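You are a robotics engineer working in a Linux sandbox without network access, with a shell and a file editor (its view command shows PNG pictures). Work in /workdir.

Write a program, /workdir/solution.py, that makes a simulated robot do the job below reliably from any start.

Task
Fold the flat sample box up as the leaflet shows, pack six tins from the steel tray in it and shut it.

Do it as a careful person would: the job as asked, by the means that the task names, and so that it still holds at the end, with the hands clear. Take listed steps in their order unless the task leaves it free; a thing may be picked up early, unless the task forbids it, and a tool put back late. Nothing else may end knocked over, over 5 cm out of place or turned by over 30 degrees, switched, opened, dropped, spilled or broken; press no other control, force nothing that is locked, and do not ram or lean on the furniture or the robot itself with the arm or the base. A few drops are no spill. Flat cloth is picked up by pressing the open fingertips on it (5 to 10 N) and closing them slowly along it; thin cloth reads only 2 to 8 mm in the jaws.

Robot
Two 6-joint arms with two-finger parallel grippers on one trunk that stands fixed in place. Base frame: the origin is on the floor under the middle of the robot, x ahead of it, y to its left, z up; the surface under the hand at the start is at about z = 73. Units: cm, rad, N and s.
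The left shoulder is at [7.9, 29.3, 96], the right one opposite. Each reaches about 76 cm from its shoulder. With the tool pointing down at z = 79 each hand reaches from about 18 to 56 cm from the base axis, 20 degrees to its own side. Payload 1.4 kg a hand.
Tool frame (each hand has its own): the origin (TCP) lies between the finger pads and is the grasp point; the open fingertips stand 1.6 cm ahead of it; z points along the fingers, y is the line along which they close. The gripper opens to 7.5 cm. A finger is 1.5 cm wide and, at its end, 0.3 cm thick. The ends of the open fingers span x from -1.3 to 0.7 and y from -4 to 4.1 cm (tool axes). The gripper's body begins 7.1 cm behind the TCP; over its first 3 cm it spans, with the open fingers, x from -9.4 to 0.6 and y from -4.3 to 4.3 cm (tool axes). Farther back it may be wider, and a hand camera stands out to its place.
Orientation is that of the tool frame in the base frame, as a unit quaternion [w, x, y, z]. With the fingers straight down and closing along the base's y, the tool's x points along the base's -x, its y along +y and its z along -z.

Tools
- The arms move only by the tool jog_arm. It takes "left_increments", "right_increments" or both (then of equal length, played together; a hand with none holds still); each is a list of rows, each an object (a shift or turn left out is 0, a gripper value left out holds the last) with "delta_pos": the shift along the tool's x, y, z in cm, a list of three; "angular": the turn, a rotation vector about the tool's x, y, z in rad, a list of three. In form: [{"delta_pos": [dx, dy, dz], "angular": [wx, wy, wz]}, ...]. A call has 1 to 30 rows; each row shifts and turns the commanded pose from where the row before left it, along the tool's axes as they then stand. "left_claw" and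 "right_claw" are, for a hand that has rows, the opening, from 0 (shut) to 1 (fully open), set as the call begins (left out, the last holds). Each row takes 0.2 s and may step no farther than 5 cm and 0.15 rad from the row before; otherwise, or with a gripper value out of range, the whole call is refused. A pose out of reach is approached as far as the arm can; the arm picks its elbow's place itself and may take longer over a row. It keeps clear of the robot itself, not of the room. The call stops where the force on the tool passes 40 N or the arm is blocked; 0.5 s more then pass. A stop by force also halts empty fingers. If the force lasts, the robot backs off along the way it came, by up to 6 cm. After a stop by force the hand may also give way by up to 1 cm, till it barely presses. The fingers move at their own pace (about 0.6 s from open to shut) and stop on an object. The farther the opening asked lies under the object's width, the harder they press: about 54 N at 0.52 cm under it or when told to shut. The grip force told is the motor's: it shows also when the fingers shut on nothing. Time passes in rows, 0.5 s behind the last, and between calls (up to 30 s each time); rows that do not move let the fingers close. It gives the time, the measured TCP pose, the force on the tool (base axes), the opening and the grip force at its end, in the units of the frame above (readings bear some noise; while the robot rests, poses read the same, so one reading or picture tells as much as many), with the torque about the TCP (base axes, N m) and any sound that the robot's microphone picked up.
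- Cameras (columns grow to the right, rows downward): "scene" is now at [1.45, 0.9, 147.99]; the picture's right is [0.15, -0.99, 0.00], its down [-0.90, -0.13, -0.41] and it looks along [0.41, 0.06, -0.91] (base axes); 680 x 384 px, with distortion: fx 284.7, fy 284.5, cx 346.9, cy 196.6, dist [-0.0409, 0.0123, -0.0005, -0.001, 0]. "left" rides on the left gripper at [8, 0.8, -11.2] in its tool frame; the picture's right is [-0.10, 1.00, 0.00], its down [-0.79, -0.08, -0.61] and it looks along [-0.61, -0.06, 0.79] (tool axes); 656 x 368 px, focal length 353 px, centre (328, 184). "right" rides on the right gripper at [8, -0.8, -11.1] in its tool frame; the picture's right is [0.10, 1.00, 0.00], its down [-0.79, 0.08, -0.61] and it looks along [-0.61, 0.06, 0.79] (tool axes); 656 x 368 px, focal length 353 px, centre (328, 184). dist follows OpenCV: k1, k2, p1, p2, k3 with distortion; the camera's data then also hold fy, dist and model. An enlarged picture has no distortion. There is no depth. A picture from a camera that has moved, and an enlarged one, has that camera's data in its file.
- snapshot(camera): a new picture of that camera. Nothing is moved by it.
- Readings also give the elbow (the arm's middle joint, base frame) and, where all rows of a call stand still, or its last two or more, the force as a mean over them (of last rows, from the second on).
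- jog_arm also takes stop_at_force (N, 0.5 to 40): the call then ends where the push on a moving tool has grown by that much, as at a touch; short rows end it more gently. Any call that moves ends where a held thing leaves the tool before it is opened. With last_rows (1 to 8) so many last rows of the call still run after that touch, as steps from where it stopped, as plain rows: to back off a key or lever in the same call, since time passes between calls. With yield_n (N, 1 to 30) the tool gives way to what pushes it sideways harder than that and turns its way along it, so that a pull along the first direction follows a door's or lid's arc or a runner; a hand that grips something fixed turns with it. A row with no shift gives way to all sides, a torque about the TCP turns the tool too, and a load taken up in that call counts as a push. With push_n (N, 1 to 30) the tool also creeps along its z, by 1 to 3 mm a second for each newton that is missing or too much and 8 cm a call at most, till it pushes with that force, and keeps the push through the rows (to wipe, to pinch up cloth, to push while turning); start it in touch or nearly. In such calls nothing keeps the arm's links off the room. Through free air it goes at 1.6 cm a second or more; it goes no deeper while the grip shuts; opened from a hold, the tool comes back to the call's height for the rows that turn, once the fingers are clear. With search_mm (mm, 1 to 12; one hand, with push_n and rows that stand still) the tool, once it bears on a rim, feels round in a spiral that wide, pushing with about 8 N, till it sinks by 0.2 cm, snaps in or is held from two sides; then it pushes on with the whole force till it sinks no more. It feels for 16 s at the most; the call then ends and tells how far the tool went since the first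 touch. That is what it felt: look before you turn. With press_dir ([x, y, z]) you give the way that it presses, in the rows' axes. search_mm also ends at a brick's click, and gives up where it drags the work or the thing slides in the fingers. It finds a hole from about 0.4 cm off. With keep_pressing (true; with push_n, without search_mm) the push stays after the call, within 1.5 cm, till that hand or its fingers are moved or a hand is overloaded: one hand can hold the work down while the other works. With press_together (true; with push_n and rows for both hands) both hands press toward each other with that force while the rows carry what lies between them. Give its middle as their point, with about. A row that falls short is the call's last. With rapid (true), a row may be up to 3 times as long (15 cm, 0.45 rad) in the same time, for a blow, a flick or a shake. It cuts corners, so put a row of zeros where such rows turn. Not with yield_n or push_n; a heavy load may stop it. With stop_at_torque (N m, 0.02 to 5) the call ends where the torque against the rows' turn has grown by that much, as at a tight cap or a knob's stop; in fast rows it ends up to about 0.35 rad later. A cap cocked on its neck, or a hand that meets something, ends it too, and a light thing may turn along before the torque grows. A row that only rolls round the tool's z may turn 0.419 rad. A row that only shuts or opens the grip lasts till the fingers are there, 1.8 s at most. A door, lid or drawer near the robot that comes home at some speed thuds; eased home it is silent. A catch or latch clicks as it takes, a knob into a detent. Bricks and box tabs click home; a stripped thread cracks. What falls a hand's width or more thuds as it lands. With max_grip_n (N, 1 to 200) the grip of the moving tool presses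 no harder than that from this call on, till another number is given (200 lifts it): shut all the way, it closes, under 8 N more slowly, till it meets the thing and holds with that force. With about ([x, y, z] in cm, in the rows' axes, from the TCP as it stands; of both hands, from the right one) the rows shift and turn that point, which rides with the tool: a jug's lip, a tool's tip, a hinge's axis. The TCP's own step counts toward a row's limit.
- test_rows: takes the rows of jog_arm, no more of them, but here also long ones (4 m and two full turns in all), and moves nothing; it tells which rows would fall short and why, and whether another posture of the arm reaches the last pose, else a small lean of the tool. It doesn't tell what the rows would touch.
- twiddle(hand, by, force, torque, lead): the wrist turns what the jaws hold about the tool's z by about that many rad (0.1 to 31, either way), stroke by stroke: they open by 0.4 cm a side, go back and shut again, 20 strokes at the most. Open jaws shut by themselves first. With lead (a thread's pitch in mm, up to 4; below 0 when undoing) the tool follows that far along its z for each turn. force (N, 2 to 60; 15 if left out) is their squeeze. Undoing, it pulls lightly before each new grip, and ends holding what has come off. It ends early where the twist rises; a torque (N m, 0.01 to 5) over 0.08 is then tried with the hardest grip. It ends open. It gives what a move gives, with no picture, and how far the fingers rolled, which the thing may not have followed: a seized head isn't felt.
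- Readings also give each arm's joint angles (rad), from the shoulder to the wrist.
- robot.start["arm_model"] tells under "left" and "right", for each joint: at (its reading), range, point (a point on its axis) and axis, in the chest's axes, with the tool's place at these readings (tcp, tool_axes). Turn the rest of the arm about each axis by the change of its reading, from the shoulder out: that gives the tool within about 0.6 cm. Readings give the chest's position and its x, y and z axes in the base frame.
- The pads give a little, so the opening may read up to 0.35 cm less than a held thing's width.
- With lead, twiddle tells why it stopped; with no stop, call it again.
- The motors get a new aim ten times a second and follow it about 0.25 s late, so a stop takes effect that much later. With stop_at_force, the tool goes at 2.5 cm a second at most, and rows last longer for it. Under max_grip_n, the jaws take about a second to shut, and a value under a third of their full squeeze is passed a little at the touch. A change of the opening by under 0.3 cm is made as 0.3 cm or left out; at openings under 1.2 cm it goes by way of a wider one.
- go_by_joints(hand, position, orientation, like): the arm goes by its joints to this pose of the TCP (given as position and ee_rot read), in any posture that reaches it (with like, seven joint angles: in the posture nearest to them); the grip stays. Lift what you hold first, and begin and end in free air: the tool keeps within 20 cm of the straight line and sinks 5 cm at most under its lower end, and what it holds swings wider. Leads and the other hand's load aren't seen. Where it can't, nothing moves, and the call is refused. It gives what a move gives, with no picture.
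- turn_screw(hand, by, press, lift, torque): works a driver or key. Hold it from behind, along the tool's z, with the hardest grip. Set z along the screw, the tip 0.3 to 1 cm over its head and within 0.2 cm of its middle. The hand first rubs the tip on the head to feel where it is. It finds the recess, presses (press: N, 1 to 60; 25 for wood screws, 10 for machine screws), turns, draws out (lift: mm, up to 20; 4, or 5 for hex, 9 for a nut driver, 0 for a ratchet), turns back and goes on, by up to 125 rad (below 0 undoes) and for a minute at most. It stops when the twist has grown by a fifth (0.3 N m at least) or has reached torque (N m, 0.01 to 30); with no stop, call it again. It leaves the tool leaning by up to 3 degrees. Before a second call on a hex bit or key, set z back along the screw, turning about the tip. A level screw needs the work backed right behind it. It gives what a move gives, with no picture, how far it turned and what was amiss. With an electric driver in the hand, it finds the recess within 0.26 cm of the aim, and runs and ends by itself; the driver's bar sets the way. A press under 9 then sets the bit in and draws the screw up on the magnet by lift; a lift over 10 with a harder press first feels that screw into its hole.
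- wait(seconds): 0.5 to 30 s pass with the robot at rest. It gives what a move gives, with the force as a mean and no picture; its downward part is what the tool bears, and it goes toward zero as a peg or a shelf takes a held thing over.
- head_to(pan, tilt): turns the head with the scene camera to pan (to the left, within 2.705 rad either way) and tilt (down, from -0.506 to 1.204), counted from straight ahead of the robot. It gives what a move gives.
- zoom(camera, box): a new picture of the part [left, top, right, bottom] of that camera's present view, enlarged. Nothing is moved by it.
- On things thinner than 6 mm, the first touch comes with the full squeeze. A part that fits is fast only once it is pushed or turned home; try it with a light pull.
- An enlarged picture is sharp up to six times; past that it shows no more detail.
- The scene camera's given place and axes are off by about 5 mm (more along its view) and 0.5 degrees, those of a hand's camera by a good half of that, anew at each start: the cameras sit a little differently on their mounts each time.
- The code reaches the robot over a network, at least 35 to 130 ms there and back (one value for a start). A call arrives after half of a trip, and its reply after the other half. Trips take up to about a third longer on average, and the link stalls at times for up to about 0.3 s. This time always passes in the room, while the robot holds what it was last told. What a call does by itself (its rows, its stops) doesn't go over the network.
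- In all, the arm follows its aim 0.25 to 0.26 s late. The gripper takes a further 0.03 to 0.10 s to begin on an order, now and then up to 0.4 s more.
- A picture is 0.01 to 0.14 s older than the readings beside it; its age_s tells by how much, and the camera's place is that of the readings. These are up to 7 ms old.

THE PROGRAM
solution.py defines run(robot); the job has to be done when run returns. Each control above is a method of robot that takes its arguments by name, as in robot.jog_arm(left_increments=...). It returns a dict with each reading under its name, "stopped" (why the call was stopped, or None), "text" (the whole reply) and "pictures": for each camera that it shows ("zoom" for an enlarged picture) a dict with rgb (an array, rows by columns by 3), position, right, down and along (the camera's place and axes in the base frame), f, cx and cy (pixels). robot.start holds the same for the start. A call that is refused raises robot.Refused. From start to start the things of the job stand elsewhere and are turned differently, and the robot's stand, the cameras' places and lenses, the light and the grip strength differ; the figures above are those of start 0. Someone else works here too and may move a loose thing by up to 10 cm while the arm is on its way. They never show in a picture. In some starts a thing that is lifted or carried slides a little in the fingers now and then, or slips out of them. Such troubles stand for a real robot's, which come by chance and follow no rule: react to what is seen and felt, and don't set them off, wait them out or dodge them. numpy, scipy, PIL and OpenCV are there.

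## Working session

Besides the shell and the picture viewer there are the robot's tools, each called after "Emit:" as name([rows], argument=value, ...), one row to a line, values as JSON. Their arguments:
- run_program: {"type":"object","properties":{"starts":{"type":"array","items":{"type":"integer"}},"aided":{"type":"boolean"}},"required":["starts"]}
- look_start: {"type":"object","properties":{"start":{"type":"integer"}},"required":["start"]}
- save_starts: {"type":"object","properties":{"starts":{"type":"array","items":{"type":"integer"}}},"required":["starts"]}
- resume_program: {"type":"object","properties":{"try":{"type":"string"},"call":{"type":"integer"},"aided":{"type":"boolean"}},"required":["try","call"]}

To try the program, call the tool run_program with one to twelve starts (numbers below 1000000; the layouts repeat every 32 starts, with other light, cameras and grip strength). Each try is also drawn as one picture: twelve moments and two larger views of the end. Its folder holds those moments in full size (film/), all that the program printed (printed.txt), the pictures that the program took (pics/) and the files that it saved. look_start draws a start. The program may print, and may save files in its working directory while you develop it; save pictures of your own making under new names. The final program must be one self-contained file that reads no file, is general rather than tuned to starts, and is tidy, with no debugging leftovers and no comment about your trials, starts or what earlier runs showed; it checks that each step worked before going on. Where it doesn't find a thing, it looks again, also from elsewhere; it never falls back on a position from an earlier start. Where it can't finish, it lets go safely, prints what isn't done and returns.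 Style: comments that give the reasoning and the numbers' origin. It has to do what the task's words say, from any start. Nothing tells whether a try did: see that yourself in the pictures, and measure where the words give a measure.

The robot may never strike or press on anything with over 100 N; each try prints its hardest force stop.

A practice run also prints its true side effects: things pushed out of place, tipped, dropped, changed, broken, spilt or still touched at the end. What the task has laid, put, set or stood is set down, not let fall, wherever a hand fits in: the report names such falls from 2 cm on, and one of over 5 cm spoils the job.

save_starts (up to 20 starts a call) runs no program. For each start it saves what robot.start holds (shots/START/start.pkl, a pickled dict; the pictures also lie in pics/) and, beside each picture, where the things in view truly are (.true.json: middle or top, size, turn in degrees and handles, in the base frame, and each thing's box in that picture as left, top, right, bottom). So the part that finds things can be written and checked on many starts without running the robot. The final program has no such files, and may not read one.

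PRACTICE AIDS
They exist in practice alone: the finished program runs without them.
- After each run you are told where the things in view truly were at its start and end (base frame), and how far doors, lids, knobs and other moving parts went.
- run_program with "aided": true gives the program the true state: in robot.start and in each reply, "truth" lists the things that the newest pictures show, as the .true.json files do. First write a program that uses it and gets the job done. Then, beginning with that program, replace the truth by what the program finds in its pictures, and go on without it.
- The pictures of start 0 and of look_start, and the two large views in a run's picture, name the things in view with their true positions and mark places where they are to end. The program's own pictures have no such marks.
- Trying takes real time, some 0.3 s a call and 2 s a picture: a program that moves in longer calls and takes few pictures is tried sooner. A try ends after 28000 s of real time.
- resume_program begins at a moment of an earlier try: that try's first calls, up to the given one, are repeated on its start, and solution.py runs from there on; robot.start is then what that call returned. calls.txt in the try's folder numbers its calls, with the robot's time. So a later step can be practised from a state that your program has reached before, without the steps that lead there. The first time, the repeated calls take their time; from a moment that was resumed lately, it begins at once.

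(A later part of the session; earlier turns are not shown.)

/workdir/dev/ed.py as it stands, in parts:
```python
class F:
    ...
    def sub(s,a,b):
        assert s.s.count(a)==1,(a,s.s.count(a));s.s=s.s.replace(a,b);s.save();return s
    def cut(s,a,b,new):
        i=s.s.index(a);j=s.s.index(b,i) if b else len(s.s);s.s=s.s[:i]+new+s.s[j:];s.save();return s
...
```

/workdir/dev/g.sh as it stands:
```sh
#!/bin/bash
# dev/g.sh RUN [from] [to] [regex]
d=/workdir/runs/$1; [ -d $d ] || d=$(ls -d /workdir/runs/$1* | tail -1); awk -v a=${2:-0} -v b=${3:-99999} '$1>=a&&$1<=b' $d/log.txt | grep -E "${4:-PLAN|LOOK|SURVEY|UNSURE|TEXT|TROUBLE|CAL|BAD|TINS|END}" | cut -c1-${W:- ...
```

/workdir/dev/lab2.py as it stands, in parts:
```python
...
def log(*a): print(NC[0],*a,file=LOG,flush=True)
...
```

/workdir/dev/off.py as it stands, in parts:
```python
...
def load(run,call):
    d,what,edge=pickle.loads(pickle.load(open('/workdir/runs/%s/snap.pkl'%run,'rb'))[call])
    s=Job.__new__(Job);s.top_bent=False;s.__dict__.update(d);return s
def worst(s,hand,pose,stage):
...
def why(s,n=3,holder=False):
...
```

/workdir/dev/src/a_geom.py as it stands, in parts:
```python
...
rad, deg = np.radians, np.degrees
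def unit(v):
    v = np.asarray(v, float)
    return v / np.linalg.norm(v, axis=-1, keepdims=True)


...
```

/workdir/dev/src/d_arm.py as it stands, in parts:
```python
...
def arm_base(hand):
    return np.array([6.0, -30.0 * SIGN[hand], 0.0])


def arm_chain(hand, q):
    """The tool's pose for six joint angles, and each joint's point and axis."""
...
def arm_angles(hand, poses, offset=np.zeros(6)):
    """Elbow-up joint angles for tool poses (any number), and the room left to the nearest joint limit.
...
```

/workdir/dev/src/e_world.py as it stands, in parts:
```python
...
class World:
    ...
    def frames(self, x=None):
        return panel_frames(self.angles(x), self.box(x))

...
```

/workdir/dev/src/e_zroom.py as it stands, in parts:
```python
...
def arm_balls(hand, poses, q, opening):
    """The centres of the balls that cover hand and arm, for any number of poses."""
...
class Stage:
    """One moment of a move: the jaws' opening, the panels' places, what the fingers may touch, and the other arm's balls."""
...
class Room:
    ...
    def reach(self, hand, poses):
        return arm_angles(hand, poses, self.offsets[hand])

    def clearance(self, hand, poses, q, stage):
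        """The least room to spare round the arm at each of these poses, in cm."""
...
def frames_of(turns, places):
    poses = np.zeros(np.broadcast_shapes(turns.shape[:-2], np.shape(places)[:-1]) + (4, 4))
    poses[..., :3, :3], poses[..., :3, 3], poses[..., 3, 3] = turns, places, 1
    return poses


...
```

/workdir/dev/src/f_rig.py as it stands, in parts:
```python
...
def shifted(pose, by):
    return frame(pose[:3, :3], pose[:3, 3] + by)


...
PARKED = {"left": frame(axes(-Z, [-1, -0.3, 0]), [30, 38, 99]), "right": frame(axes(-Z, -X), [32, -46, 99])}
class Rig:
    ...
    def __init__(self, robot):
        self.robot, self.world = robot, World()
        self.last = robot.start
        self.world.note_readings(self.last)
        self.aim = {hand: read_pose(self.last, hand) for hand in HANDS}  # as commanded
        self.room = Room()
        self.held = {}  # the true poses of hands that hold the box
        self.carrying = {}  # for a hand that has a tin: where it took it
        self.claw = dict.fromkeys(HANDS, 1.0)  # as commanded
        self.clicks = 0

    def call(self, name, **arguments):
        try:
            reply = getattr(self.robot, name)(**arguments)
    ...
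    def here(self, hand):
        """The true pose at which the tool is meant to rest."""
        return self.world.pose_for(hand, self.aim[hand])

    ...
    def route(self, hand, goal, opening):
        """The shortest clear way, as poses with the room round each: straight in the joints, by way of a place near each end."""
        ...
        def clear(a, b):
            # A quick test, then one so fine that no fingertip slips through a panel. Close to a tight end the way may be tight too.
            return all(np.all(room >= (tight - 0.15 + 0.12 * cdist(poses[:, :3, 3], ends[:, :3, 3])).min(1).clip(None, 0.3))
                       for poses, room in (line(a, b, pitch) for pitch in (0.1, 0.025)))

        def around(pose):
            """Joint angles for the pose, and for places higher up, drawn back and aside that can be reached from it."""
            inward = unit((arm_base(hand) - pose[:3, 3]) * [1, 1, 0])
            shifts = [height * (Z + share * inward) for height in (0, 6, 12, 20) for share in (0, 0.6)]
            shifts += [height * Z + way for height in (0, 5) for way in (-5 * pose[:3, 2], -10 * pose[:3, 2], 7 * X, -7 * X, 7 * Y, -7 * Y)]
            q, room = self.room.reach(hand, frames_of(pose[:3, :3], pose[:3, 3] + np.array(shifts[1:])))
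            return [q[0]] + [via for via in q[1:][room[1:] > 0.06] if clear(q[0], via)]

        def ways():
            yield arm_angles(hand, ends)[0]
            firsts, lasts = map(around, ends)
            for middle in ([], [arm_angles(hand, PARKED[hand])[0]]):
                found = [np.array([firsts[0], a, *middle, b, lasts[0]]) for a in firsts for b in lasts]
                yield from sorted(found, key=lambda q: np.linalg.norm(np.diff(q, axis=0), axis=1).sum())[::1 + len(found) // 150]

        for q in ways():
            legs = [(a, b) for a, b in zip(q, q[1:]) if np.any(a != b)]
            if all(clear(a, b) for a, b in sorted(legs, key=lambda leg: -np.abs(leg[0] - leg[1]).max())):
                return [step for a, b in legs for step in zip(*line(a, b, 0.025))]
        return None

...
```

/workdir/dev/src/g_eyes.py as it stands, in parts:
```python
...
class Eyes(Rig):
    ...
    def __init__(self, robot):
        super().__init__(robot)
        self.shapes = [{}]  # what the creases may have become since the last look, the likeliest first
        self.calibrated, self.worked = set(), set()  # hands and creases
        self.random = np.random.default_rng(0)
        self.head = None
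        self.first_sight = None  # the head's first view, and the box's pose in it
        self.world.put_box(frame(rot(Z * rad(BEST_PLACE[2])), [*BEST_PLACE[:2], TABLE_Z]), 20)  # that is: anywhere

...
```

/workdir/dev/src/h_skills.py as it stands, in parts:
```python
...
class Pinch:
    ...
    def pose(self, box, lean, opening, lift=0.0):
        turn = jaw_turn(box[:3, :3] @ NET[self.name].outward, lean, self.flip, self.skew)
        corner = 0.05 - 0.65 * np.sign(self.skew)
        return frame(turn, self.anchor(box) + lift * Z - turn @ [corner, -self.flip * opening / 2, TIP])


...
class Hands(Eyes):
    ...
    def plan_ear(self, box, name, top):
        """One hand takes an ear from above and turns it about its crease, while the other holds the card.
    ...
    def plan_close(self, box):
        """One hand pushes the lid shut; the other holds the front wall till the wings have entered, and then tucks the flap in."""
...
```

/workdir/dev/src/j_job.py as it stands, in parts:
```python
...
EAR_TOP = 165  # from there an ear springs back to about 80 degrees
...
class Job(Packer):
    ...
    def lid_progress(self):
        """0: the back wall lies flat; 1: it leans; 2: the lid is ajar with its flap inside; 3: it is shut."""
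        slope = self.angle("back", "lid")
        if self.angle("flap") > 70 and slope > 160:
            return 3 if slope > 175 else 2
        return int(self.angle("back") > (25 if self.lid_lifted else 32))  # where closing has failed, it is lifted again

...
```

```bash
cd /workdir; cat > dev/t.py <<'E'
exec(open('/workdir/dev/off.py').read())
s=load('068_start24',802)
box=s.world.box()
push,place,tuck=s.plan_close(box)
g=box@push.poses[0]
print(g, arm_angles('right',g))
s.world.joints['left']=arm_angles('left',box@place)[0]
oth=arm_balls('left',box@place,arm_angles('left',box@place)[0],0)
st=Stage(0,s.world.frames(),other=oth)
ends=np.array([s.here('right'),g])
print(ends[0][:3,3],s.room.clearance('right',ends,arm_angles('right',ends)[0],st))
print(worst(s,'right',g,st))
s.balls=lambda h:oth
print(s.route('right',g,0) is not None)
for sh_ in [6*Z,12*Z,20*Z,-5*g[:3,2],-10*g[:3,2],7*X,-7*X,7*Y,-7*Y,5*Z+7*X,5*Z-7*Y]:
    p=shifted(g,sh_);q,r=s.room.reach('right',p);print(sh_,q,r,s.room.clearance('right',p[None],q[None],st),worst(s,'right',p,st))
q=np.linspace(*arm_angles('right',ends)[0],20)
for a in q:
    p=arm_chain('right',a)[0];print(p[:3,3],s.room.clearance('right',p[None],a[None],st),worst(s,'right',p,st))
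E
python3 dev/t.py
```

```text
[[ -0.9   -0.07   0.42  38.65]
 [  0.3    0.61   0.73 -47.18]
 [ -0.31   0.79  -0.53  84.25]
 [  0.     0.     0.     1.  ]] (array([-0.8 ,  0.91,  1.35,  1.3 ,  0.62, -0.87]), np.float64(0.24041711982621705))
[ 32.03 -46.02  99.  ] [7.97 0.59]
[(0.59, 'lid', [0.4, 0.3, 1.0]), (0.62, 'flap', [0.4, 0.3, 1.0])]
False
[0. 0. 6.] [-0.8   0.82  1.26  1.47  0.62 -0.87] -0.001491704759569057 [-0.4] [(-0.4, 'flap', [0.5, 1.4, -1.0]), (3.7, 'lid', [0.5, 1.4, -1.0])]
[ 0.  0. 12.] [-0.8   0.77  1.1   1.68  0.62 -0.87] -0.20739409514229123 [5.59] [(5.59, 'flap', [0.5, 1.4, -1.0]), (8.7, 'plate', [8.1, -12.4, 0.0])]
[ 0.  0. 20.] [-0.8   0.83  0.68  2.04  0.62 -0.87] -0.573008265343705 [13.44] [(13.59, 'flap', [0.5, 1.4, -1.0]), (15.14, 'plate', [8.1, -12.4, 0.0])]
[-2.11 -3.66  2.67] [-0.9   0.96  1.16  1.55  0.66 -1.  ] -0.07789307209135288 [1.07] [(2.77, 'plate', [8.1, -12.4, 0.0]), (2.96, 'flap', [0.5, 1.4, 1.0])]
[-4.23 -7.33  5.33] [-0.98  1.05  0.89  1.81  0.71 -1.12] -0.3443088707645168 [3.17] [(4.87, 'plate', [8.1, -12.4, 0.0]), (6.41, 'flap', [0.5, 1.4, 1.0])]
[7. 0. 0.] [-0.7   1.09  0.99  1.33  0.59 -0.69] 0.1380973635563878 [1.19] [(1.19, 'lid', [0.5, 0.9, 1.0]), (1.22, 'flap', [0.5, 0.9, 1.0])]
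[-7. -0. -0.] [-0.94  0.8   1.59  1.32  0.68 -1.06] 0.14848598284584957 [-3.82] [(-2.12, 'plate', [8.1, -12.4, 0.0]), (0.58, 'lid', [-1.9, 0.3, 1.0])]
[0. 7. 0.] [-0.67  0.7   1.72  0.95  0.58 -0.65] 0.5083834654339103 [-2.66] [(-2.66, 'flap', [-0.9, -8.3, 0.0]), (-0.25, 'lid', [-0.4, -5.6, -1.0])]
[-0. -7. -0.] [-0.9   1.22  0.76  1.7   0.67 -1.02] -0.22636650721401086 [3.18] [(4.88, 'plate', [8.1, -12.4, 0.0]), (5.13, 'near wing', [0.3, -1.2, 1.0])]
[7. 0. 5.] [-0.7   1.03  0.89  1.48  0.59 -0.69] -0.01202153253356153 [0.08] [(0.08, 'flap', [0.5, 1.4, 1.0]), (2.92, 'lid', [0.5, 1.4, -1.0])]
[ 0. -7.  5.] [-0.9   1.18  0.63  1.86  0.67 -1.02] -0.38920892771748905 [3.47] [(5.17, 'plate', [8.1, -12.4, 0.0]), (6.25, 'flap', [0.5, 1.4, 1.0])]
[ 32.03 -46.02  99.  ] [7.97] [(7.97, 'flap', [-0.6, 1.4, -1.0]), (10.86, 'near wing', [-0.6, 1.4, 1.0])]
[ 32.47 -45.98  98.07] [7.04] [(7.04, 'flap', [-0.6, 1.4, -1.0]), (9.97, 'near wing', [-0.6, 1.4, 1.0])]
[ 32.9  -45.95  97.16] [6.13] [(6.13, 'flap', [0.5, 1.4, -1.0]), (9.11, 'near wing', [-0.6, 1.4, 1.0])]
[ 33.31 -45.92  96.26] [5.24] [(5.24, 'flap', [0.5, 1.4, -1.0]), (8.28, 'near wing', [-0.6, 1.4, 1.0])]
[ 33.72 -45.89  95.37] [4.37] [(4.37, 'flap', [0.5, 1.4, -1.0]), (7.48, 'near wing', [-0.0, 1.4, 1.0])]
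[ 34.11 -45.87  94.5 ] [3.53] [(3.53, 'flap', [0.5, 1.4, -1.0]), (6.69, 'near wing', [0.5, 1.4, 1.0])]
[ 34.5  -45.86  93.66] [2.73] [(2.73, 'flap', [0.5, 1.4, -1.0]), (5.92, 'near wing', [0.5, 1.4, 1.0])]
[ 34.88 -45.86  92.83] [1.96] [(1.96, 'flap', [0.5, 1.4, -1.0]), (5.2, 'near wing', [0.5, 1.4, 1.0])]
[ 35.24 -45.87  92.01] [1.26] [(1.26, 'flap', [0.5, 1.4, -1.0]), (4.52, 'near wing', [0.5, 1.4, 1.0])]
[ 35.6  -45.89  91.22] [0.65] [(0.65, 'flap', [-0.6, 1.4, -1.0]), (3.9, 'near wing', [0.5, 1.4, 1.0])]
[ 35.95 -45.93  90.45] [0.15] [(0.15, 'flap', [-0.6, 0.9, -1.0]), (3.36, 'near wing', [0.5, 1.4, -1.0])]
[ 36.3  -45.99  89.69] [-0.39] [(-0.39, 'flap', [-0.3, 0.3, -1.0]), (2.85, 'lid', [0.5, 1.4, -1.0])]
[ 36.63 -46.06  88.95] [-0.66] [(-0.66, 'flap', [-0.3, 0.3, -1.0]), (2.14, 'lid', [0.5, 1.4, -1.0])]
[ 36.95 -46.15  88.23] [-0.81] [(-0.81, 'flap', [-0.4, -0.4, 1.0]), (1.45, 'lid', [0.5, 1.4, -1.0])]
[ 37.27 -46.26  87.53] [-0.73] [(-0.73, 'flap', [0.4, -0.4, 1.0]), (0.78, 'lid', [0.5, 1.4, -1.0])]
[ 37.57 -46.39  86.84] [-0.69] [(-0.69, 'flap', [0.4, 0.3, 1.0]), (0.13, 'lid', [0.5, 1.4, -1.0])]
[ 37.86 -46.55  86.17] [-0.59] [(-0.59, 'flap', [-0.1, 0.9, 1.0]), (-0.47, 'lid', [0.5, 1.4, -1.0])]
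[ 38.14 -46.73  85.52] [-0.48] [(-0.48, 'flap', [0.5, 0.9, 1.0]), (-0.38, 'lid', [0.5, 0.9, 1.0])]
[ 38.4  -46.94  84.88] [0.06] [(0.06, 'flap', [0.4, 0.3, 1.0]), (0.07, 'lid', [0.5, 0.9, 1.0])]
[ 38.65 -47.18  84.25] [0.59] [(0.59, 'lid', [0.4, 0.3, 1.0]), (0.62, 'flap', [0.4, 0.3, 1.0])]
```

```bash
cd /workdir; cat dev/ed.py; cat > dev/t.py <<'E'
exec(open('/workdir/dev/ed.py').read())
f=F('f_rig')
f.cut('''        def around(pose):''','''        for q in ways():''','''        def aside(pose, q):
            """Joint angles for places higher up, drawn back and aside that can be reached from this one."""
            inward = unit((arm_base(hand) - pose[:3, 3]) * [1, 1, 0])
            shifts = [height * (Z + share * inward) for height in (0, 6, 12, 20) for share in (0, 0.6)]
            shifts += [height * Z + way for height in (0, 5) for way in (-5 * pose[:3, 2], -10 * pose[:3, 2], 7 * X, -7 * X, 7 * Y, -7 * Y)]
            vias, room = self.room.reach(hand, frames_of(pose[:3, :3], pose[:3, 3] + np.array(shifts[2:])))
            return [via for via in vias[room > 0.06] if clear(q, via)]

        def scattered(pose, q):
            """The same for the roomiest of many random postures: near a joint's limit, the hand has to turn to get out."""
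            poses = np.array([arm_chain(hand, via)[0] for via in q + self.random.normal(0, 0.22, (400, 6))])
            vias, room = self.room.reach(hand, poses)
            poses, vias = poses[room > 0.06], vias[room > 0.06]
            vias = vias[np.argsort(-self.room.clearance(hand, poses, vias, stage))]
            return list(islice((via for via in vias[:120] if clear(q, via)), 12))

        def ways():
            start, end = q = arm_angles(hand, ends)[0]
            yield q
            for around in (aside, scattered):
                firsts, lasts = ([angles, *around(pose, angles)] for pose, angles in zip(ends, q))
                for middle in ([], [arm_angles(hand, PARKED[hand])[0]]):
                    found = [np.array([start, a, *middle, b, end]) for a in firsts for b in lasts]
                    yield from sorted(found, key=lambda way: np.linalg.norm(np.diff(way, axis=0), axis=1).sum())[::1 + len(found) // 150]

''')
f.sub('''        self.clicks = 0

    def call''','''        self.clicks = 0
        self.random = np.random.default_rng(0)

    def call''')
F('g_eyes').sub('''        self.random = np.random.default_rng(0)
''','')
E
python3 dev/t.py; sed -n '/def route/,/def travel/p' dev/src/f_rig.py | tail -32
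cat > dev/t.py <<'E'
exec(open('/workdir/dev/off.py').read())
for run in ('068_start24','068_start21','068_start16','068_start11'):
  L=[int(l.split()[0]) for l in open('/workdir/runs/%s/log.txt'%run) if 'STEP shutting' in l]
  for c in L[1:4]:
    s=load(run,c)
    box=s.world.box()
    if s.lid_progress()!=1: continue
    p=s.plan_close(box)
    if not p: print(run,c,'no plan');continue
    push,place,tuck=p
    g=box@push.poses[0]
    oth=arm_balls(tuck.hand,box@place,arm_angles(tuck.hand,box@place)[0],0)
    s.balls=lambda h:oth
    t=time.time();w=s.route(push.hand,g,0)
    print(run,c,push.hand,None if w is None else (len(w),round(min(r for _,r in w),2),np.array([p[:3,3] for p,_ in w])[::12].round(0).tolist()),time.time()-t)
E
python3 dev/t.py
```

```text
class F:
    def __init__(s,name): s.p='/workdir/dev/src/'+name+'.py';s.s=open(s.p).read()
    def sub(s,a,b):
        assert s.s.count(a)==1,(a,s.s.count(a));s.s=s.s.replace(a,b);s.save();return s
    def cut(s,a,b,new):
        i=s.s.index(a);j=s.s.index(b,i) if b else len(s.s);s.s=s.s[:i]+new+s.s[j:];s.save();return s
    def save(s): open(s.p,'w').write(s.s)
        def aside(pose, q):
            """Joint angles for places higher up, drawn back and aside that can be reached from this one."""
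            inward = unit((arm_base(hand) - pose[:3, 3]) * [1, 1, 0])
            shifts = [height * (Z + share * inward) for height in (0, 6, 12, 20) for share in (0, 0.6)]
            shifts += [height * Z + way for height in (0, 5) for way in (-5 * pose[:3, 2], -10 * pose[:3, 2], 7 * X, -7 * X, 7 * Y, -7 * Y)]
            vias, room = self.room.reach(hand, frames_of(pose[:3, :3], pose[:3, 3] + np.array(shifts[2:])))
            return [via for via in vias[room > 0.06] if clear(q, via)]

        def scattered(pose, q):
            """The same for the roomiest of many random postures: near a joint's limit, the hand has to turn to get out."""
            poses = np.array([arm_chain(hand, via)[0] for via in q + self.random.normal(0, 0.22, (400, 6))])
            vias, room = self.room.reach(hand, poses)
            poses, vias = poses[room > 0.06], vias[room > 0.06]
            vias = vias[np.argsort(-self.room.clearance(hand, poses, vias, stage))]
            return list(islice((via for via in vias[:120] if clear(q, via)), 12))

        def ways():
            start, end = q = arm_angles(hand, ends)[0]
            yield q
            for around in (aside, scattered):
                firsts, lasts = ([angles, *around(pose, angles)] for pose, angles in zip(ends, q))
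                for middle in ([], [arm_angles(hand, PARKED[hand])[0]]):
                    found = [np.array([start, a, *middle, b, end]) for a in firsts for b in lasts]
                    yield from sorted(found, key=lambda way: np.linalg.norm(np.diff(way, axis=0), axis=1).sum())[::1 + len(found) // 150]

        for q in ways():
            legs = [(a, b) for a, b in zip(q, q[1:]) if np.any(a != b)]
            if all(clear(a, b) for a, b in sorted(legs, key=lambda leg: -np.abs(leg[0] - leg[1]).max())):
                return [step for a, b in legs for step in zip(*line(a, b, 0.025))]
        return None

    def travel(self, hand, goal, opening=None):
068_start24 802 right (53, np.float64(0.38), [[33.0, -46.0, 99.0], [41.0, -46.0, 100.0], [48.0, -46.0, 102.0], [49.0, -47.0, 98.0], [41.0, -48.0, 87.0]]) 0.6309921741485596
068_start24 814 right (53, np.float64(0.38), [[33.0, -46.0, 99.0], [41.0, -46.0, 100.0], [48.0, -46.0, 102.0], [49.0, -48.0, 98.0], [42.0, -48.0, 87.0]]) 0.6381752490997314
068_start24 826 right (53, np.float64(0.38), [[33.0, -46.0, 99.0], [41.0, -46.0, 100.0], [48.0, -46.0, 102.0], [49.0, -48.0, 98.0], [42.0, -48.0, 87.0]]) 0.6222388744354248
068_start21 784 right (51, np.float64(0.44), [[33.0, -46.0, 99.0], [40.0, -47.0, 101.0], [46.0, -48.0, 104.0], [46.0, -50.0, 99.0], [40.0, -49.0, 86.0]]) 0.5233597755432129
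068_start21 798 right (51, np.float64(0.43), [[33.0, -46.0, 99.0], [40.0, -47.0, 101.0], [46.0, -48.0, 104.0], [46.0, -50.0, 98.0], [40.0, -48.0, 85.0]]) 0.503453254699707
068_start21 812 right (51, np.float64(0.43), [[33.0, -46.0, 99.0], [40.0, -47.0, 101.0], [46.0, -48.0, 104.0], [47.0, -49.0, 98.0], [40.0, -48.0, 85.0]]) 0.4722917079925537
068_start16 890 right (55, np.float64(0.49), [[32.0, -46.0, 99.0], [36.0, -47.0, 98.0], [39.0, -50.0, 99.0], [40.0, -52.0, 97.0], [39.0, -49.0, 88.0]]) 0.5687599182128906
068_start16 905 right (55, np.float64(0.48), [[32.0, -46.0, 99.0], [36.0, -47.0, 98.0], [39.0, -50.0, 98.0], [40.0, -52.0, 97.0], [39.0, -49.0, 88.0]]) 0.5561196804046631
068_start16 918 right (46, np.float64(0.58), [[33.0, -46.0, 99.0], [39.0, -53.0, 100.0], [43.0, -61.0, 104.0], [42.0, -58.0, 93.0]]) 0.589531660079956
068_start11 821 right (42, np.float64(0.58), [[33.0, -46.0, 99.0], [42.0, -49.0, 97.0], [51.0, -53.0, 96.0], [45.0, -49.0, 86.0]]) 0.5070705413818359
068_start11 833 right (54, np.float64(0.66), [[32.0, -46.0, 99.0], [38.0, -47.0, 98.0], [43.0, -49.0, 98.0], [47.0, -52.0, 99.0], [44.0, -48.0, 87.0]]) 0.5132691860198975
068_start11 845 no plan
```

```bash
cd /workdir; for r in 29 27 16; do echo == $r; W=200 dev/g.sh 068_start$r 0 9999 "STEP|TROUBLE|PLAN|SURVEY|TINS" | sed -n '/STEP folding the far back/,$p' | head -42 | cut -c1-200; done
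```

```text
== 29
165 STEP folding the far back ear in t=238 real=416
165 PLAN right m0.1 z -0.1,0.0,-1.0 | at 0,15,2 z -0.0,-0.0,-1.0
188 STEP folding the near back ear in t=291 real=504
188 PLAN slide right at -10,0,4 z 0.2,0.0,-1.0 | at -11,0,8 z 0.2,0.0,-1.0 to 42.5,-21.0,6.0
200 SURVEY  296/301 w2/940 s293 box 42.3,-21.1,5.5 41.5,-21.3,5.0 far=79 farF=-5 farB=78/78 near=80/81 nearB=-2/-1
201 TINS 6 edge 35.2 tray 55,19,2 stand ['74,-40,96,10'] loose 6 packed []
201 PLAN right m0.4 z 0.2,0.0,-1.0 | at -2,15,2 z 0.0,-0.0,-1.0
222 SURVEY  289/294 w1/936 s287 r272 box 42.9,-20.6,8.6 42.2,-20.8,8.0 far=79 farF=-5 farB=77/78 near=80/81 nearB=79/80
223 TINS 6 edge 35.2 tray 55,19,2 stand ['73,-40,96,10'] loose 6 packed []
223 STEP folding the far front ear in t=351 real=621
223 TROUBLE the hands can't reach the box for this ['fold_ear', 'arrange']
225 SURVEY  290/294 w2/926 s288 box 42.9,-20.6,8.6 42.2,-20.8,8.0 far=79 farF=-5 farB=77/78 near=80/81 nearB=79/80
226 TINS 6 edge 35.2 tray 55,19,2 stand ['73,-40,96,10'] loose 6 packed []
226 STEP folding the far front ear in t=351 real=674
226 TROUBLE the hands can't reach the box for this ['fold_ear', 'arrange']
228 SURVEY  290/294 w2/926 s288 box 42.9,-20.6,8.6 42.2,-20.8,8.0 far=79 farF=-5 farB=77/78 near=80/81 nearB=79/80
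229 TINS 6 edge 35.2 tray 55,19,3 stand ['73,-40,96,10'] loose 6 packed []
229 STEP folding the far front ear in t=351 real=720
229 TROUBLE the hands can't reach the box for this ['fold_ear', 'arrange']
231 SURVEY  290/294 w2/926 s288 box 42.9,-20.6,8.6 42.2,-20.8,8.0 far=79 farF=-5 farB=77/78 near=80/81 nearB=79/80
232 TINS 6 edge 35.2 tray 55,19,2 stand ['73,-40,96,10'] loose 6 packed []
232 STEP folding the far front ear in t=351 real=765
232 TROUBLE the hands can't reach the box for this ['fold_ear', 'arrange']
234 SURVEY  289/294 w2/926 s287 box 42.9,-20.6,8.6 42.2,-20.8,8.0 far=79 farF=-5 farB=77/78 near=80/81 nearB=79/80
235 TINS 6 edge 35.2 tray 55,19,2 stand ['73,-40,96,10'] loose 6 packed []
235 STEP folding the far front ear in t=351 real=818
235 TROUBLE the hands can't reach the box for this ['fold_ear', 'arrange']
237 SURVEY  290/294 w2/926 s288 box 42.9,-20.6,8.6 42.2,-20.8,8.0 far=79 farF=-5 farB=77/78 near=80/81 nearB=79/80
238 TINS 6 edge 35.2 tray 55,19,2 stand ['73,-40,96,10'] loose 6 packed []
== 27
185 STEP folding the far back ear in t=239 real=415
185 PLAN right m-0.9 z 0.1,0.3,-0.9 | at -0,15,2 z 0.1,-0.2,-1.0
209 STEP folding the near back ear in t=285 real=491
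209 PLAN right m0.4 z 0.1,-0.0,-1.0 | at 0,10,2 z 0.2,-0.2,-1.0
224 TROUBLE a pose was out of reach ['fold_ear', 'turn', 'move', 'play']
232 SURVEY  290/300 w3/938 s277 r234 box 42.7,-21.0,6.1 40.8,-21.5,5.0 far=80 farB=82/81 near=67/67 nearF=-9 nearB=84/85
233 TINS 6 edge 36.0 tray 58,12,131 stand ['72,-59,96,-6'] loose 6 packed []
233 STEP folding the far front ear in t=325 real=577
233 TROUBLE the hands can't reach the box for this ['fold_ear', 'arrange']
235 SURVEY  246/248 w2/939 s246 box 42.7,-21.0,6.2 40.8,-21.5,5.0 far=80 farB=82/81 near=67/67 nearF=-9 nearB=85/85
236 TINS 6 edge 36.0 tray 58,12,131 stand ['72,-59,96,-6'] loose 6 packed []
236 STEP folding the far front ear in t=325 real=625
236 TROUBLE the hands can't reach the box for this ['fold_ear', 'arrange']
238 SURVEY  246/248 w2/938 s246 box 42.6,-21.0,6.2 40.8,-21.5,5.0 far=80 farB=82/81 near=66/67 nearF=-9 nearB=85/85
239 TINS 6 edge 36.0 tray 58,12,131 stand ['72,-59,96,-6'] loose 6 packed []
239 STEP folding the far front ear in t=325 real=668
239 TROUBLE the hands can't reach the box for this ['fold_ear', 'arrange']
241 SURVEY  246/248 w2/938 s246 box 42.6,-21.0,6.2 40.8,-21.5,5.0 far=80 farB=82/81 near=66/67 nearF=-9 nearB=85/85
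242 TINS 6 edge 36.0 tray 58,12,131 stand ['72,-59,96,-6'] loose 6 packed []
242 STEP folding the far front ear in t=325 real=712
242 TROUBLE the hands can't reach the box for this ['fold_ear', 'arrange']
244 SURVEY  246/248 w2/940 s246 box 42.6,-21.0,6.2 40.8,-21.5,5.0 far=80 farB=82/81 near=66/67 nearF=-9 nearB=85/85
245 TINS 6 edge 36.0 tray 58,12,131 stand ['72,-59,96,-6'] loose 6 packed []
245 STEP folding the far front ear in t=325 real=749
245 TROUBLE the hands can't reach the box for this ['fold_ear', 'arrange']
247 SURVEY  245/248 w2/940 s244 box 42.6,-21.0,6.2 40.8,-21.5,5.0 far=80 farB=82/81 near=66/67 nearF=-9 nearB=85/85
248 TINS 6 edge 36.0 tray 58,12,131 stand ['72,-59,96,-6'] loose 6 packed []
== 16
219 STEP folding the far back ear in t=289 real=506
219 PLAN slide right at -10,0,4 z 0.1,0.0,-1.0 | at -11,0,8 z 0.1,0.0,-1.0 to 39.5,-22.5,-8.0
229 SURVEY  301/303 w2/961 s301 box 39.5,-22.3,-7.2 38.1,-22.9,-8.0 far=84 farF=-9 farB=-9/-9 near=82 nearF=-8 nearB=-8/-8
231 TINS 6 edge 20.5 tray 42,30,8 stand ['55,-51,93,8'] loose 6 packed []
231 TROUBLE the hands can't reach the box for this ['fold_ear', 'arrange']
233 SURVEY  300/303 w1/962 s299 box 39.4,-22.3,-7.2 38.1,-22.9,-8.0 far=84 farF=-10 farB=-10/-9 near=82 nearF=-8 nearB=-8/-8
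235 TINS 6 edge 20.5 tray 42,30,8 stand ['55,-51,93,8'] loose 6 packed []
235 STEP folding the far back ear in t=311 real=562
235 PLAN slide right at -10,0,4 z 0.1,0.0,-1.0 | at -11,0,8 z 0.1,0.0,-1.0 to 38.0,-21.0,-8.0
245 SURVEY  299/302 w2/967 s298 box 38.2,-20.6,-8.0 36.9,-21.2,-9.0 far=84 farF=-9 farB=-10/-9 near=81 nearF=-8 nearB=-8/-8
247 TINS 6 edge 20.5 tray 42,30,8 stand ['55,-51,92,7'] loose 6 packed []
247 TROUBLE the hands can't reach the box for this ['fold_ear', 'arrange']
249 SURVEY  300/302 w3/966 s299 box 38.2,-20.6,-8.0 36.9,-21.2,-9.0 far=84 farF=-10 farB=-9/-9 near=81 nearF=-8 nearB=-8/-8
251 TINS 6 edge 20.5 tray 42,30,8 stand ['55,-51,92,7'] loose 6 packed []
251 STEP folding the far back ear in t=338 real=619
251 PLAN slide right at -10,0,4 z 0.1,0.0,-1.0 | at -11,0,8 z 0.1,0.0,-1.0 to 38.0,-22.5,-8.0
261 SURVEY  292/296 w2/962 s290 box 38.1,-21.9,-8.1 36.8,-22.5,-9.0 far=84 farF=-10 farB=-10/-9 near=81 nearF=-8 nearB=-7/-8
263 TINS 6 edge 20.5 tray 42,30,8 stand ['55,-51,92,8'] loose 6 packed []
263 PLAN right m-0.9 z -0.2,0.4,-0.9 | at -5,15,2 z 0.2,-0.2,-1.0
286 STEP folding the near back ear in t=417 real=761
286 PLAN right m-0.9 z 0.1,0.4,-0.9 | at 0,15,2 z 0.1,-0.5,-0.9
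310 SURVEY  280/282 w3/938 s279 r266 box 38.1,-22.2,-8.4 36.6,-22.6,-9.0 far=85 farF=-10 farB=82/82 near=83 nearF=-8 nearB=81/82
312 TINS 6 edge 21.0 tray 42,30,8 stand ['55,-51,92,7'] loose 6 packed []
312 STEP folding the far front ear in t=461 real=846
312 PLAN right m-0.9 z -0.1,-0.2,-1.0 | at -8,16,2 z 0.1,-0.7,-0.7
328 STEP folding the near front ear in t=495 real=906
328 PLAN slide right at -10,0,4 z 0.1,0.0,-1.0 | at -11,0,8 z 0.1,0.0,-1.0 to 41.0,-21.0,6.0
340 SURVEY  285/290 w8/925 s279 box 40.7,-21.3,5.3 39.2,-21.7,5.0 far=84 farF=81 farB=82/82 near=83/84 nearF=-8 nearB=82/82
341 TINS 6 edge 21.0 tray 42,30,8 stand ['55,-52,94,7'] loose 6 packed []
341 PLAN right m0.0 z 0.1,-0.2,-1.0 | at 5,16,2 z -0.1,-0.7,-0.7
363 SURVEY  280/282 w10/924 s276 r255 box 40.5,-21.5,4.2 39.0,-21.9,4.0 far=84 farF=82 farB=82/82 near=84/84 nearF=83 nearB=81/82
364 TINS 6 edge 21.0 tray 42,30,8 stand ['55,-52,94,7'] loose 6 packed []
364 STEP doubling the front wall t=568 real=1064
364 PLAN rim right along -2.7 flip 1 skew 0 back 1.8 top 41
380 STEP doubling the front wall t=593 real=1114
380 PLAN rim right along -2.7 flip 1 skew 0 back 1.8 top 51
397 STEP doubling the front wall t=614 real=1164
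397 PLAN left m0.0 z 0.0,-0.7,-0.7 | at -2,-5,2 z 0.0,-0.0,-1.0
414 STEP doubling the front wall t=636 real=1214
414 PLAN right m-1.3 z 0.4,-0.4,-0.8
426 STEP doubling the front wall t=659 real=1261
426 PLAN left m0.1 z 0.4,-0.7,-0.7 | at 0,-5,2 z 0.2,0.1,-1.0
```

```bash
cd /workdir; cat > dev/t.py <<'E'
exec(open('/workdir/dev/off.py').read())
for run,c,name in (('068_start29',223,'far front ear'),('068_start27',233,'far front ear'),('068_start16',231+2+2,'far back ear')):
    s=load(run,c)
    print(run,{h:deg(o).round(1) for h,o in s.room.offsets.items()})
    box=s.world.box()
    s.room.leniency=0.8
    why(s,2)
    print(s.plan_ear(box,name,EAR_TOP) is not None)
E
python3 dev/t.py 2>&1 | cut -c1-230; python3 - <<'E'
import pickle
s=pickle.load(open('/workdir/shots/0/start.pkl','rb'))
print(s['arm_model']['right'])
E
```

```text
068_start29 {'left': array([ 0.3, -0.4,  0.4, -1.1,  1.9,  0.9]), 'right': array([ 0.7, -1.6,  1.2, -1.6,  2. ,  3.8])}
left reachable 0 of 10 result None
   best room [-3.49 -3.22 -3.22 -3.22 -3.22 -3.22 -3.23 -3.24 -3.25 -2.64 -2.62 -2.81] q [ 0.69  1.44  0.24  1.59  1.43 -0.83]
right reachable 0 of 10 result None
   best room [-0.63 -0.33 -0.33 -0.32 -0.31 -0.31 -0.3  -0.31 -0.31  0.19  0.19  0.13] q [0.36 1.41 0.24 1.68 1.53 1.87]
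left reachable 0 of 10 result None
   best room [-3.19 -2.92 -2.77 -2.71 -2.76 -2.91 -3.12 -3.36 -3.58 -2.61 -2.26 -2.45] q [ 0.74  1.49  0.24  1.41  1.26 -0.92]
right reachable 0 of 10 result None
   best room [-0.9  -0.61 -0.42  0.09 -0.39 -0.89 -0.83 -0.33  0.14 -0.66 -0.73 -0.73] q [ 0.49  1.41  0.24  1.67  1.51 -1.46]
left reachable 0 of 10 result None
   best room [-3.22 -2.94 -2.72 -2.73 -2.82 -2.98 -3.18 -3.39 -3.58 -2.61 -2.26 -2.45] q [ 0.74  1.49  0.24  1.41  1.26 -0.92]
right reachable 0 of 10 result None
   best room [-0.71 -0.41  0.12  0.33  0.43  0.47  0.46  0.38  0.22  0.56  0.56  0.53] q [0.49 1.4  0.24 1.59 1.92 1.35]
False
068_start27 {'left': array([-3.4,  1.1, -0.3,  1.5, -1.7,  0.1]), 'right': array([ 0.5, -1.1,  1.3, -5.4,  0.8,  2.7])}
left reachable 0 of 10 result None
   best room [-3.63 -3.36 -3.36 -3.36 -3.36 -3.36 -3.37 -3.38 -3.39 -2.8  -2.79 -2.97] q [ 0.7   1.44  0.24  1.59  1.44 -0.79]
right reachable 0 of 10 result None
   best room [-0.51 -0.22 -0.22 -0.21 -0.2  -0.13 -0.13 -0.15 -0.21  0.2   0.2   0.14] q [0.35 1.41 0.24 1.67 1.53 1.83]
left reachable 0 of 10 result None
   best room [-3.31 -3.04 -2.9  -2.85 -2.9  -3.05 -3.26 -3.49 -3.71 -2.75 -2.41 -2.61] q [ 0.75  1.49  0.24  1.41  1.26 -0.95]
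right reachable 0 of 10 result None
   best room [-0.82 -0.54 -0.22 -0.21 -0.2  -0.13 -0.13 -0.2  -0.21  0.2   0.2   0.14] q [0.34 1.42 0.24 1.66 1.53 1.51]
left reachable 0 of 10 result None
   best room [-3.34 -3.06 -2.85 -2.87 -2.96 -3.12 -3.31 -3.52 -3.71 -2.75 -2.41 -2.61] q [ 0.75  1.49  0.24  1.41  1.26 -0.95]
right reachable 0 of 10 result None
   best room [-0.51 -0.22  0.18  0.35  0.45  0.49  0.47  0.4   0.26  0.57  0.56  0.53] q [0.47 1.39 0.24 1.57 1.91 1.31]
False
068_start16 {'left': array([0., 0., 0., 0., 0., 0.]), 'right': array([ 0.3, -1.7,  1.5, -3.7, -0.1,  5.3])}
left reachable 0 of 10 result None
   best room [-6.79 -6.57 -6.58 -6.56 -6.55 -6.54 -6.52 -6.52 -6.52 -6.3  -6.32 -6.51] q [0.94 1.45 0.24 1.52 1.49 2.55]
right reachable 4 of 10 result None
   5 0.37 [-0.1   0.01 -0.99] [ 0.04 -1.   -0.02] [-1.5 -2.4 -2.4 -2.4 -2.3 -2.3 -2.3 -2.3 -2.4 -1.4 -1.4 -0.5] 2 [(-2.42, 'thing', 'link'), (1.86, 'back', [-0.6, 1.4, 1.0])]
   6 0.77 [-0.09 -0.19 -0.98] [ 0.06 -0.98  0.19] [-0.5 -1.4 -1.4 -3.8 -5.7 -6.9 -6.8 -5.  -3.1 -5.2 -6.1 -3.7] 5 [(-6.89, 'thing', 'link'), (2.15, 'back', [-0.6, 1.4, -1.0])]
left reachable 0 of 10 result None
   best room [-7.11 -6.88 -6.57 -6.56 -6.54 -6.53 -6.52 -6.52 -6.52 -6.3  -6.32 -6.51] q [0.93 1.45 0.24 1.52 1.5  2.22]
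right reachable 4 of 10 result None
   5 0.51 [-0.1   0.01 -0.99] [-0.27 -0.96  0.02] [-2.8 -3.8 -2.4 -2.4 -2.3 -2.3 -2.3 -2.3 -2.4 -1.4 -1.4 -0.5] 1 [(-3.76, 'thing', 'link'), (1.84, 'table', [-0.6, 1.4, -1.0])]
   6 0.91 [-0.16 -0.19 -0.97] [-0.24 -0.95  0.22] [-2.8 -4.2 -2.9 -4.9 -6.3 -7.  -6.6 -4.8 -3.1 -5.2 -6.1 -3.7] 5 [(-7.03, 'thing', 'link'), (2.17, 'back', [-0.6, 1.4, -1.0])]
left reachable 0 of 10 result None
   best room [-7.47 -7.24 -6.81 -6.55 -6.3  -6.09 -5.95 -5.91 -5.99 -5.71 -5.99 -6.19] q [ 0.97  1.45  0.24  1.45  1.3  -1.18]
right reachable 4 of 10 result None
   5 0.66 [-0.1   0.01 -0.99] [-0.55 -0.83  0.05] [-4.1 -5.  -2.4 -2.3 -2.3 -2.3 -2.3 -2.3 -2.4 -1.4 -1.4 -0.5] 1 [(-5.02, 'thing', 'link'), (1.79, 'table', [-0.6, 1.4, -1.0])]
   6 1.06 [-0.22 -0.16 -0.96] [-0.52 -0.82  0.25] [-5.1 -7.  -4.3 -5.8 -6.8 -7.1 -6.2 -4.6 -3.1 -5.2 -6.1 -3.7] 5 [(-7.07, 'thing', 'link'), (2.16, 'floor', [-0.6, 1.4, 1.0])]
False
{'at': [0.74875, 0.2522, 0.0, 1.52559, 1.36188, 1.56678, 0.74351], 'range': [[-2.58309, 3.01942], [-1.53589, 2.05949], [0.0, 0.0], [0.03491, 3.05433], [-1.53589, 1.53589], [0.03491, 3.10669], [-2.05949, 2.05949]], 'point': [[6.0, -30.0, -4.09], [7.46, -28.64, 0.0], [7.46, -28.64, 0.0], [12.29, -24.15, 25.56], [30.76, -6.99, 26.4], [33.66, -4.3, 19.01], [30.76, -6.97, 15.47]], 'axis': [[0.0, 0.0, 1.0], [-0.6807, 0.7326, 0.0], [0.0, 0.0, 0.0], [-0.6807, 0.7326, 0.0], [-0.6807, 0.7326, 0.0], [-0.7326, -0.6807, -0.0018], [-0.0015, 0.0042, -1.0]], 'slides': [False, False, False, False, False, False, False], 'tcp': [26.35, -6.94, 2.38], 'tool_axes': [[-1.0, -0.0051, 0.0014], [-0.0051, 1.0, 0.0042], [-0.0015, 0.0042, -1.0]]}
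```

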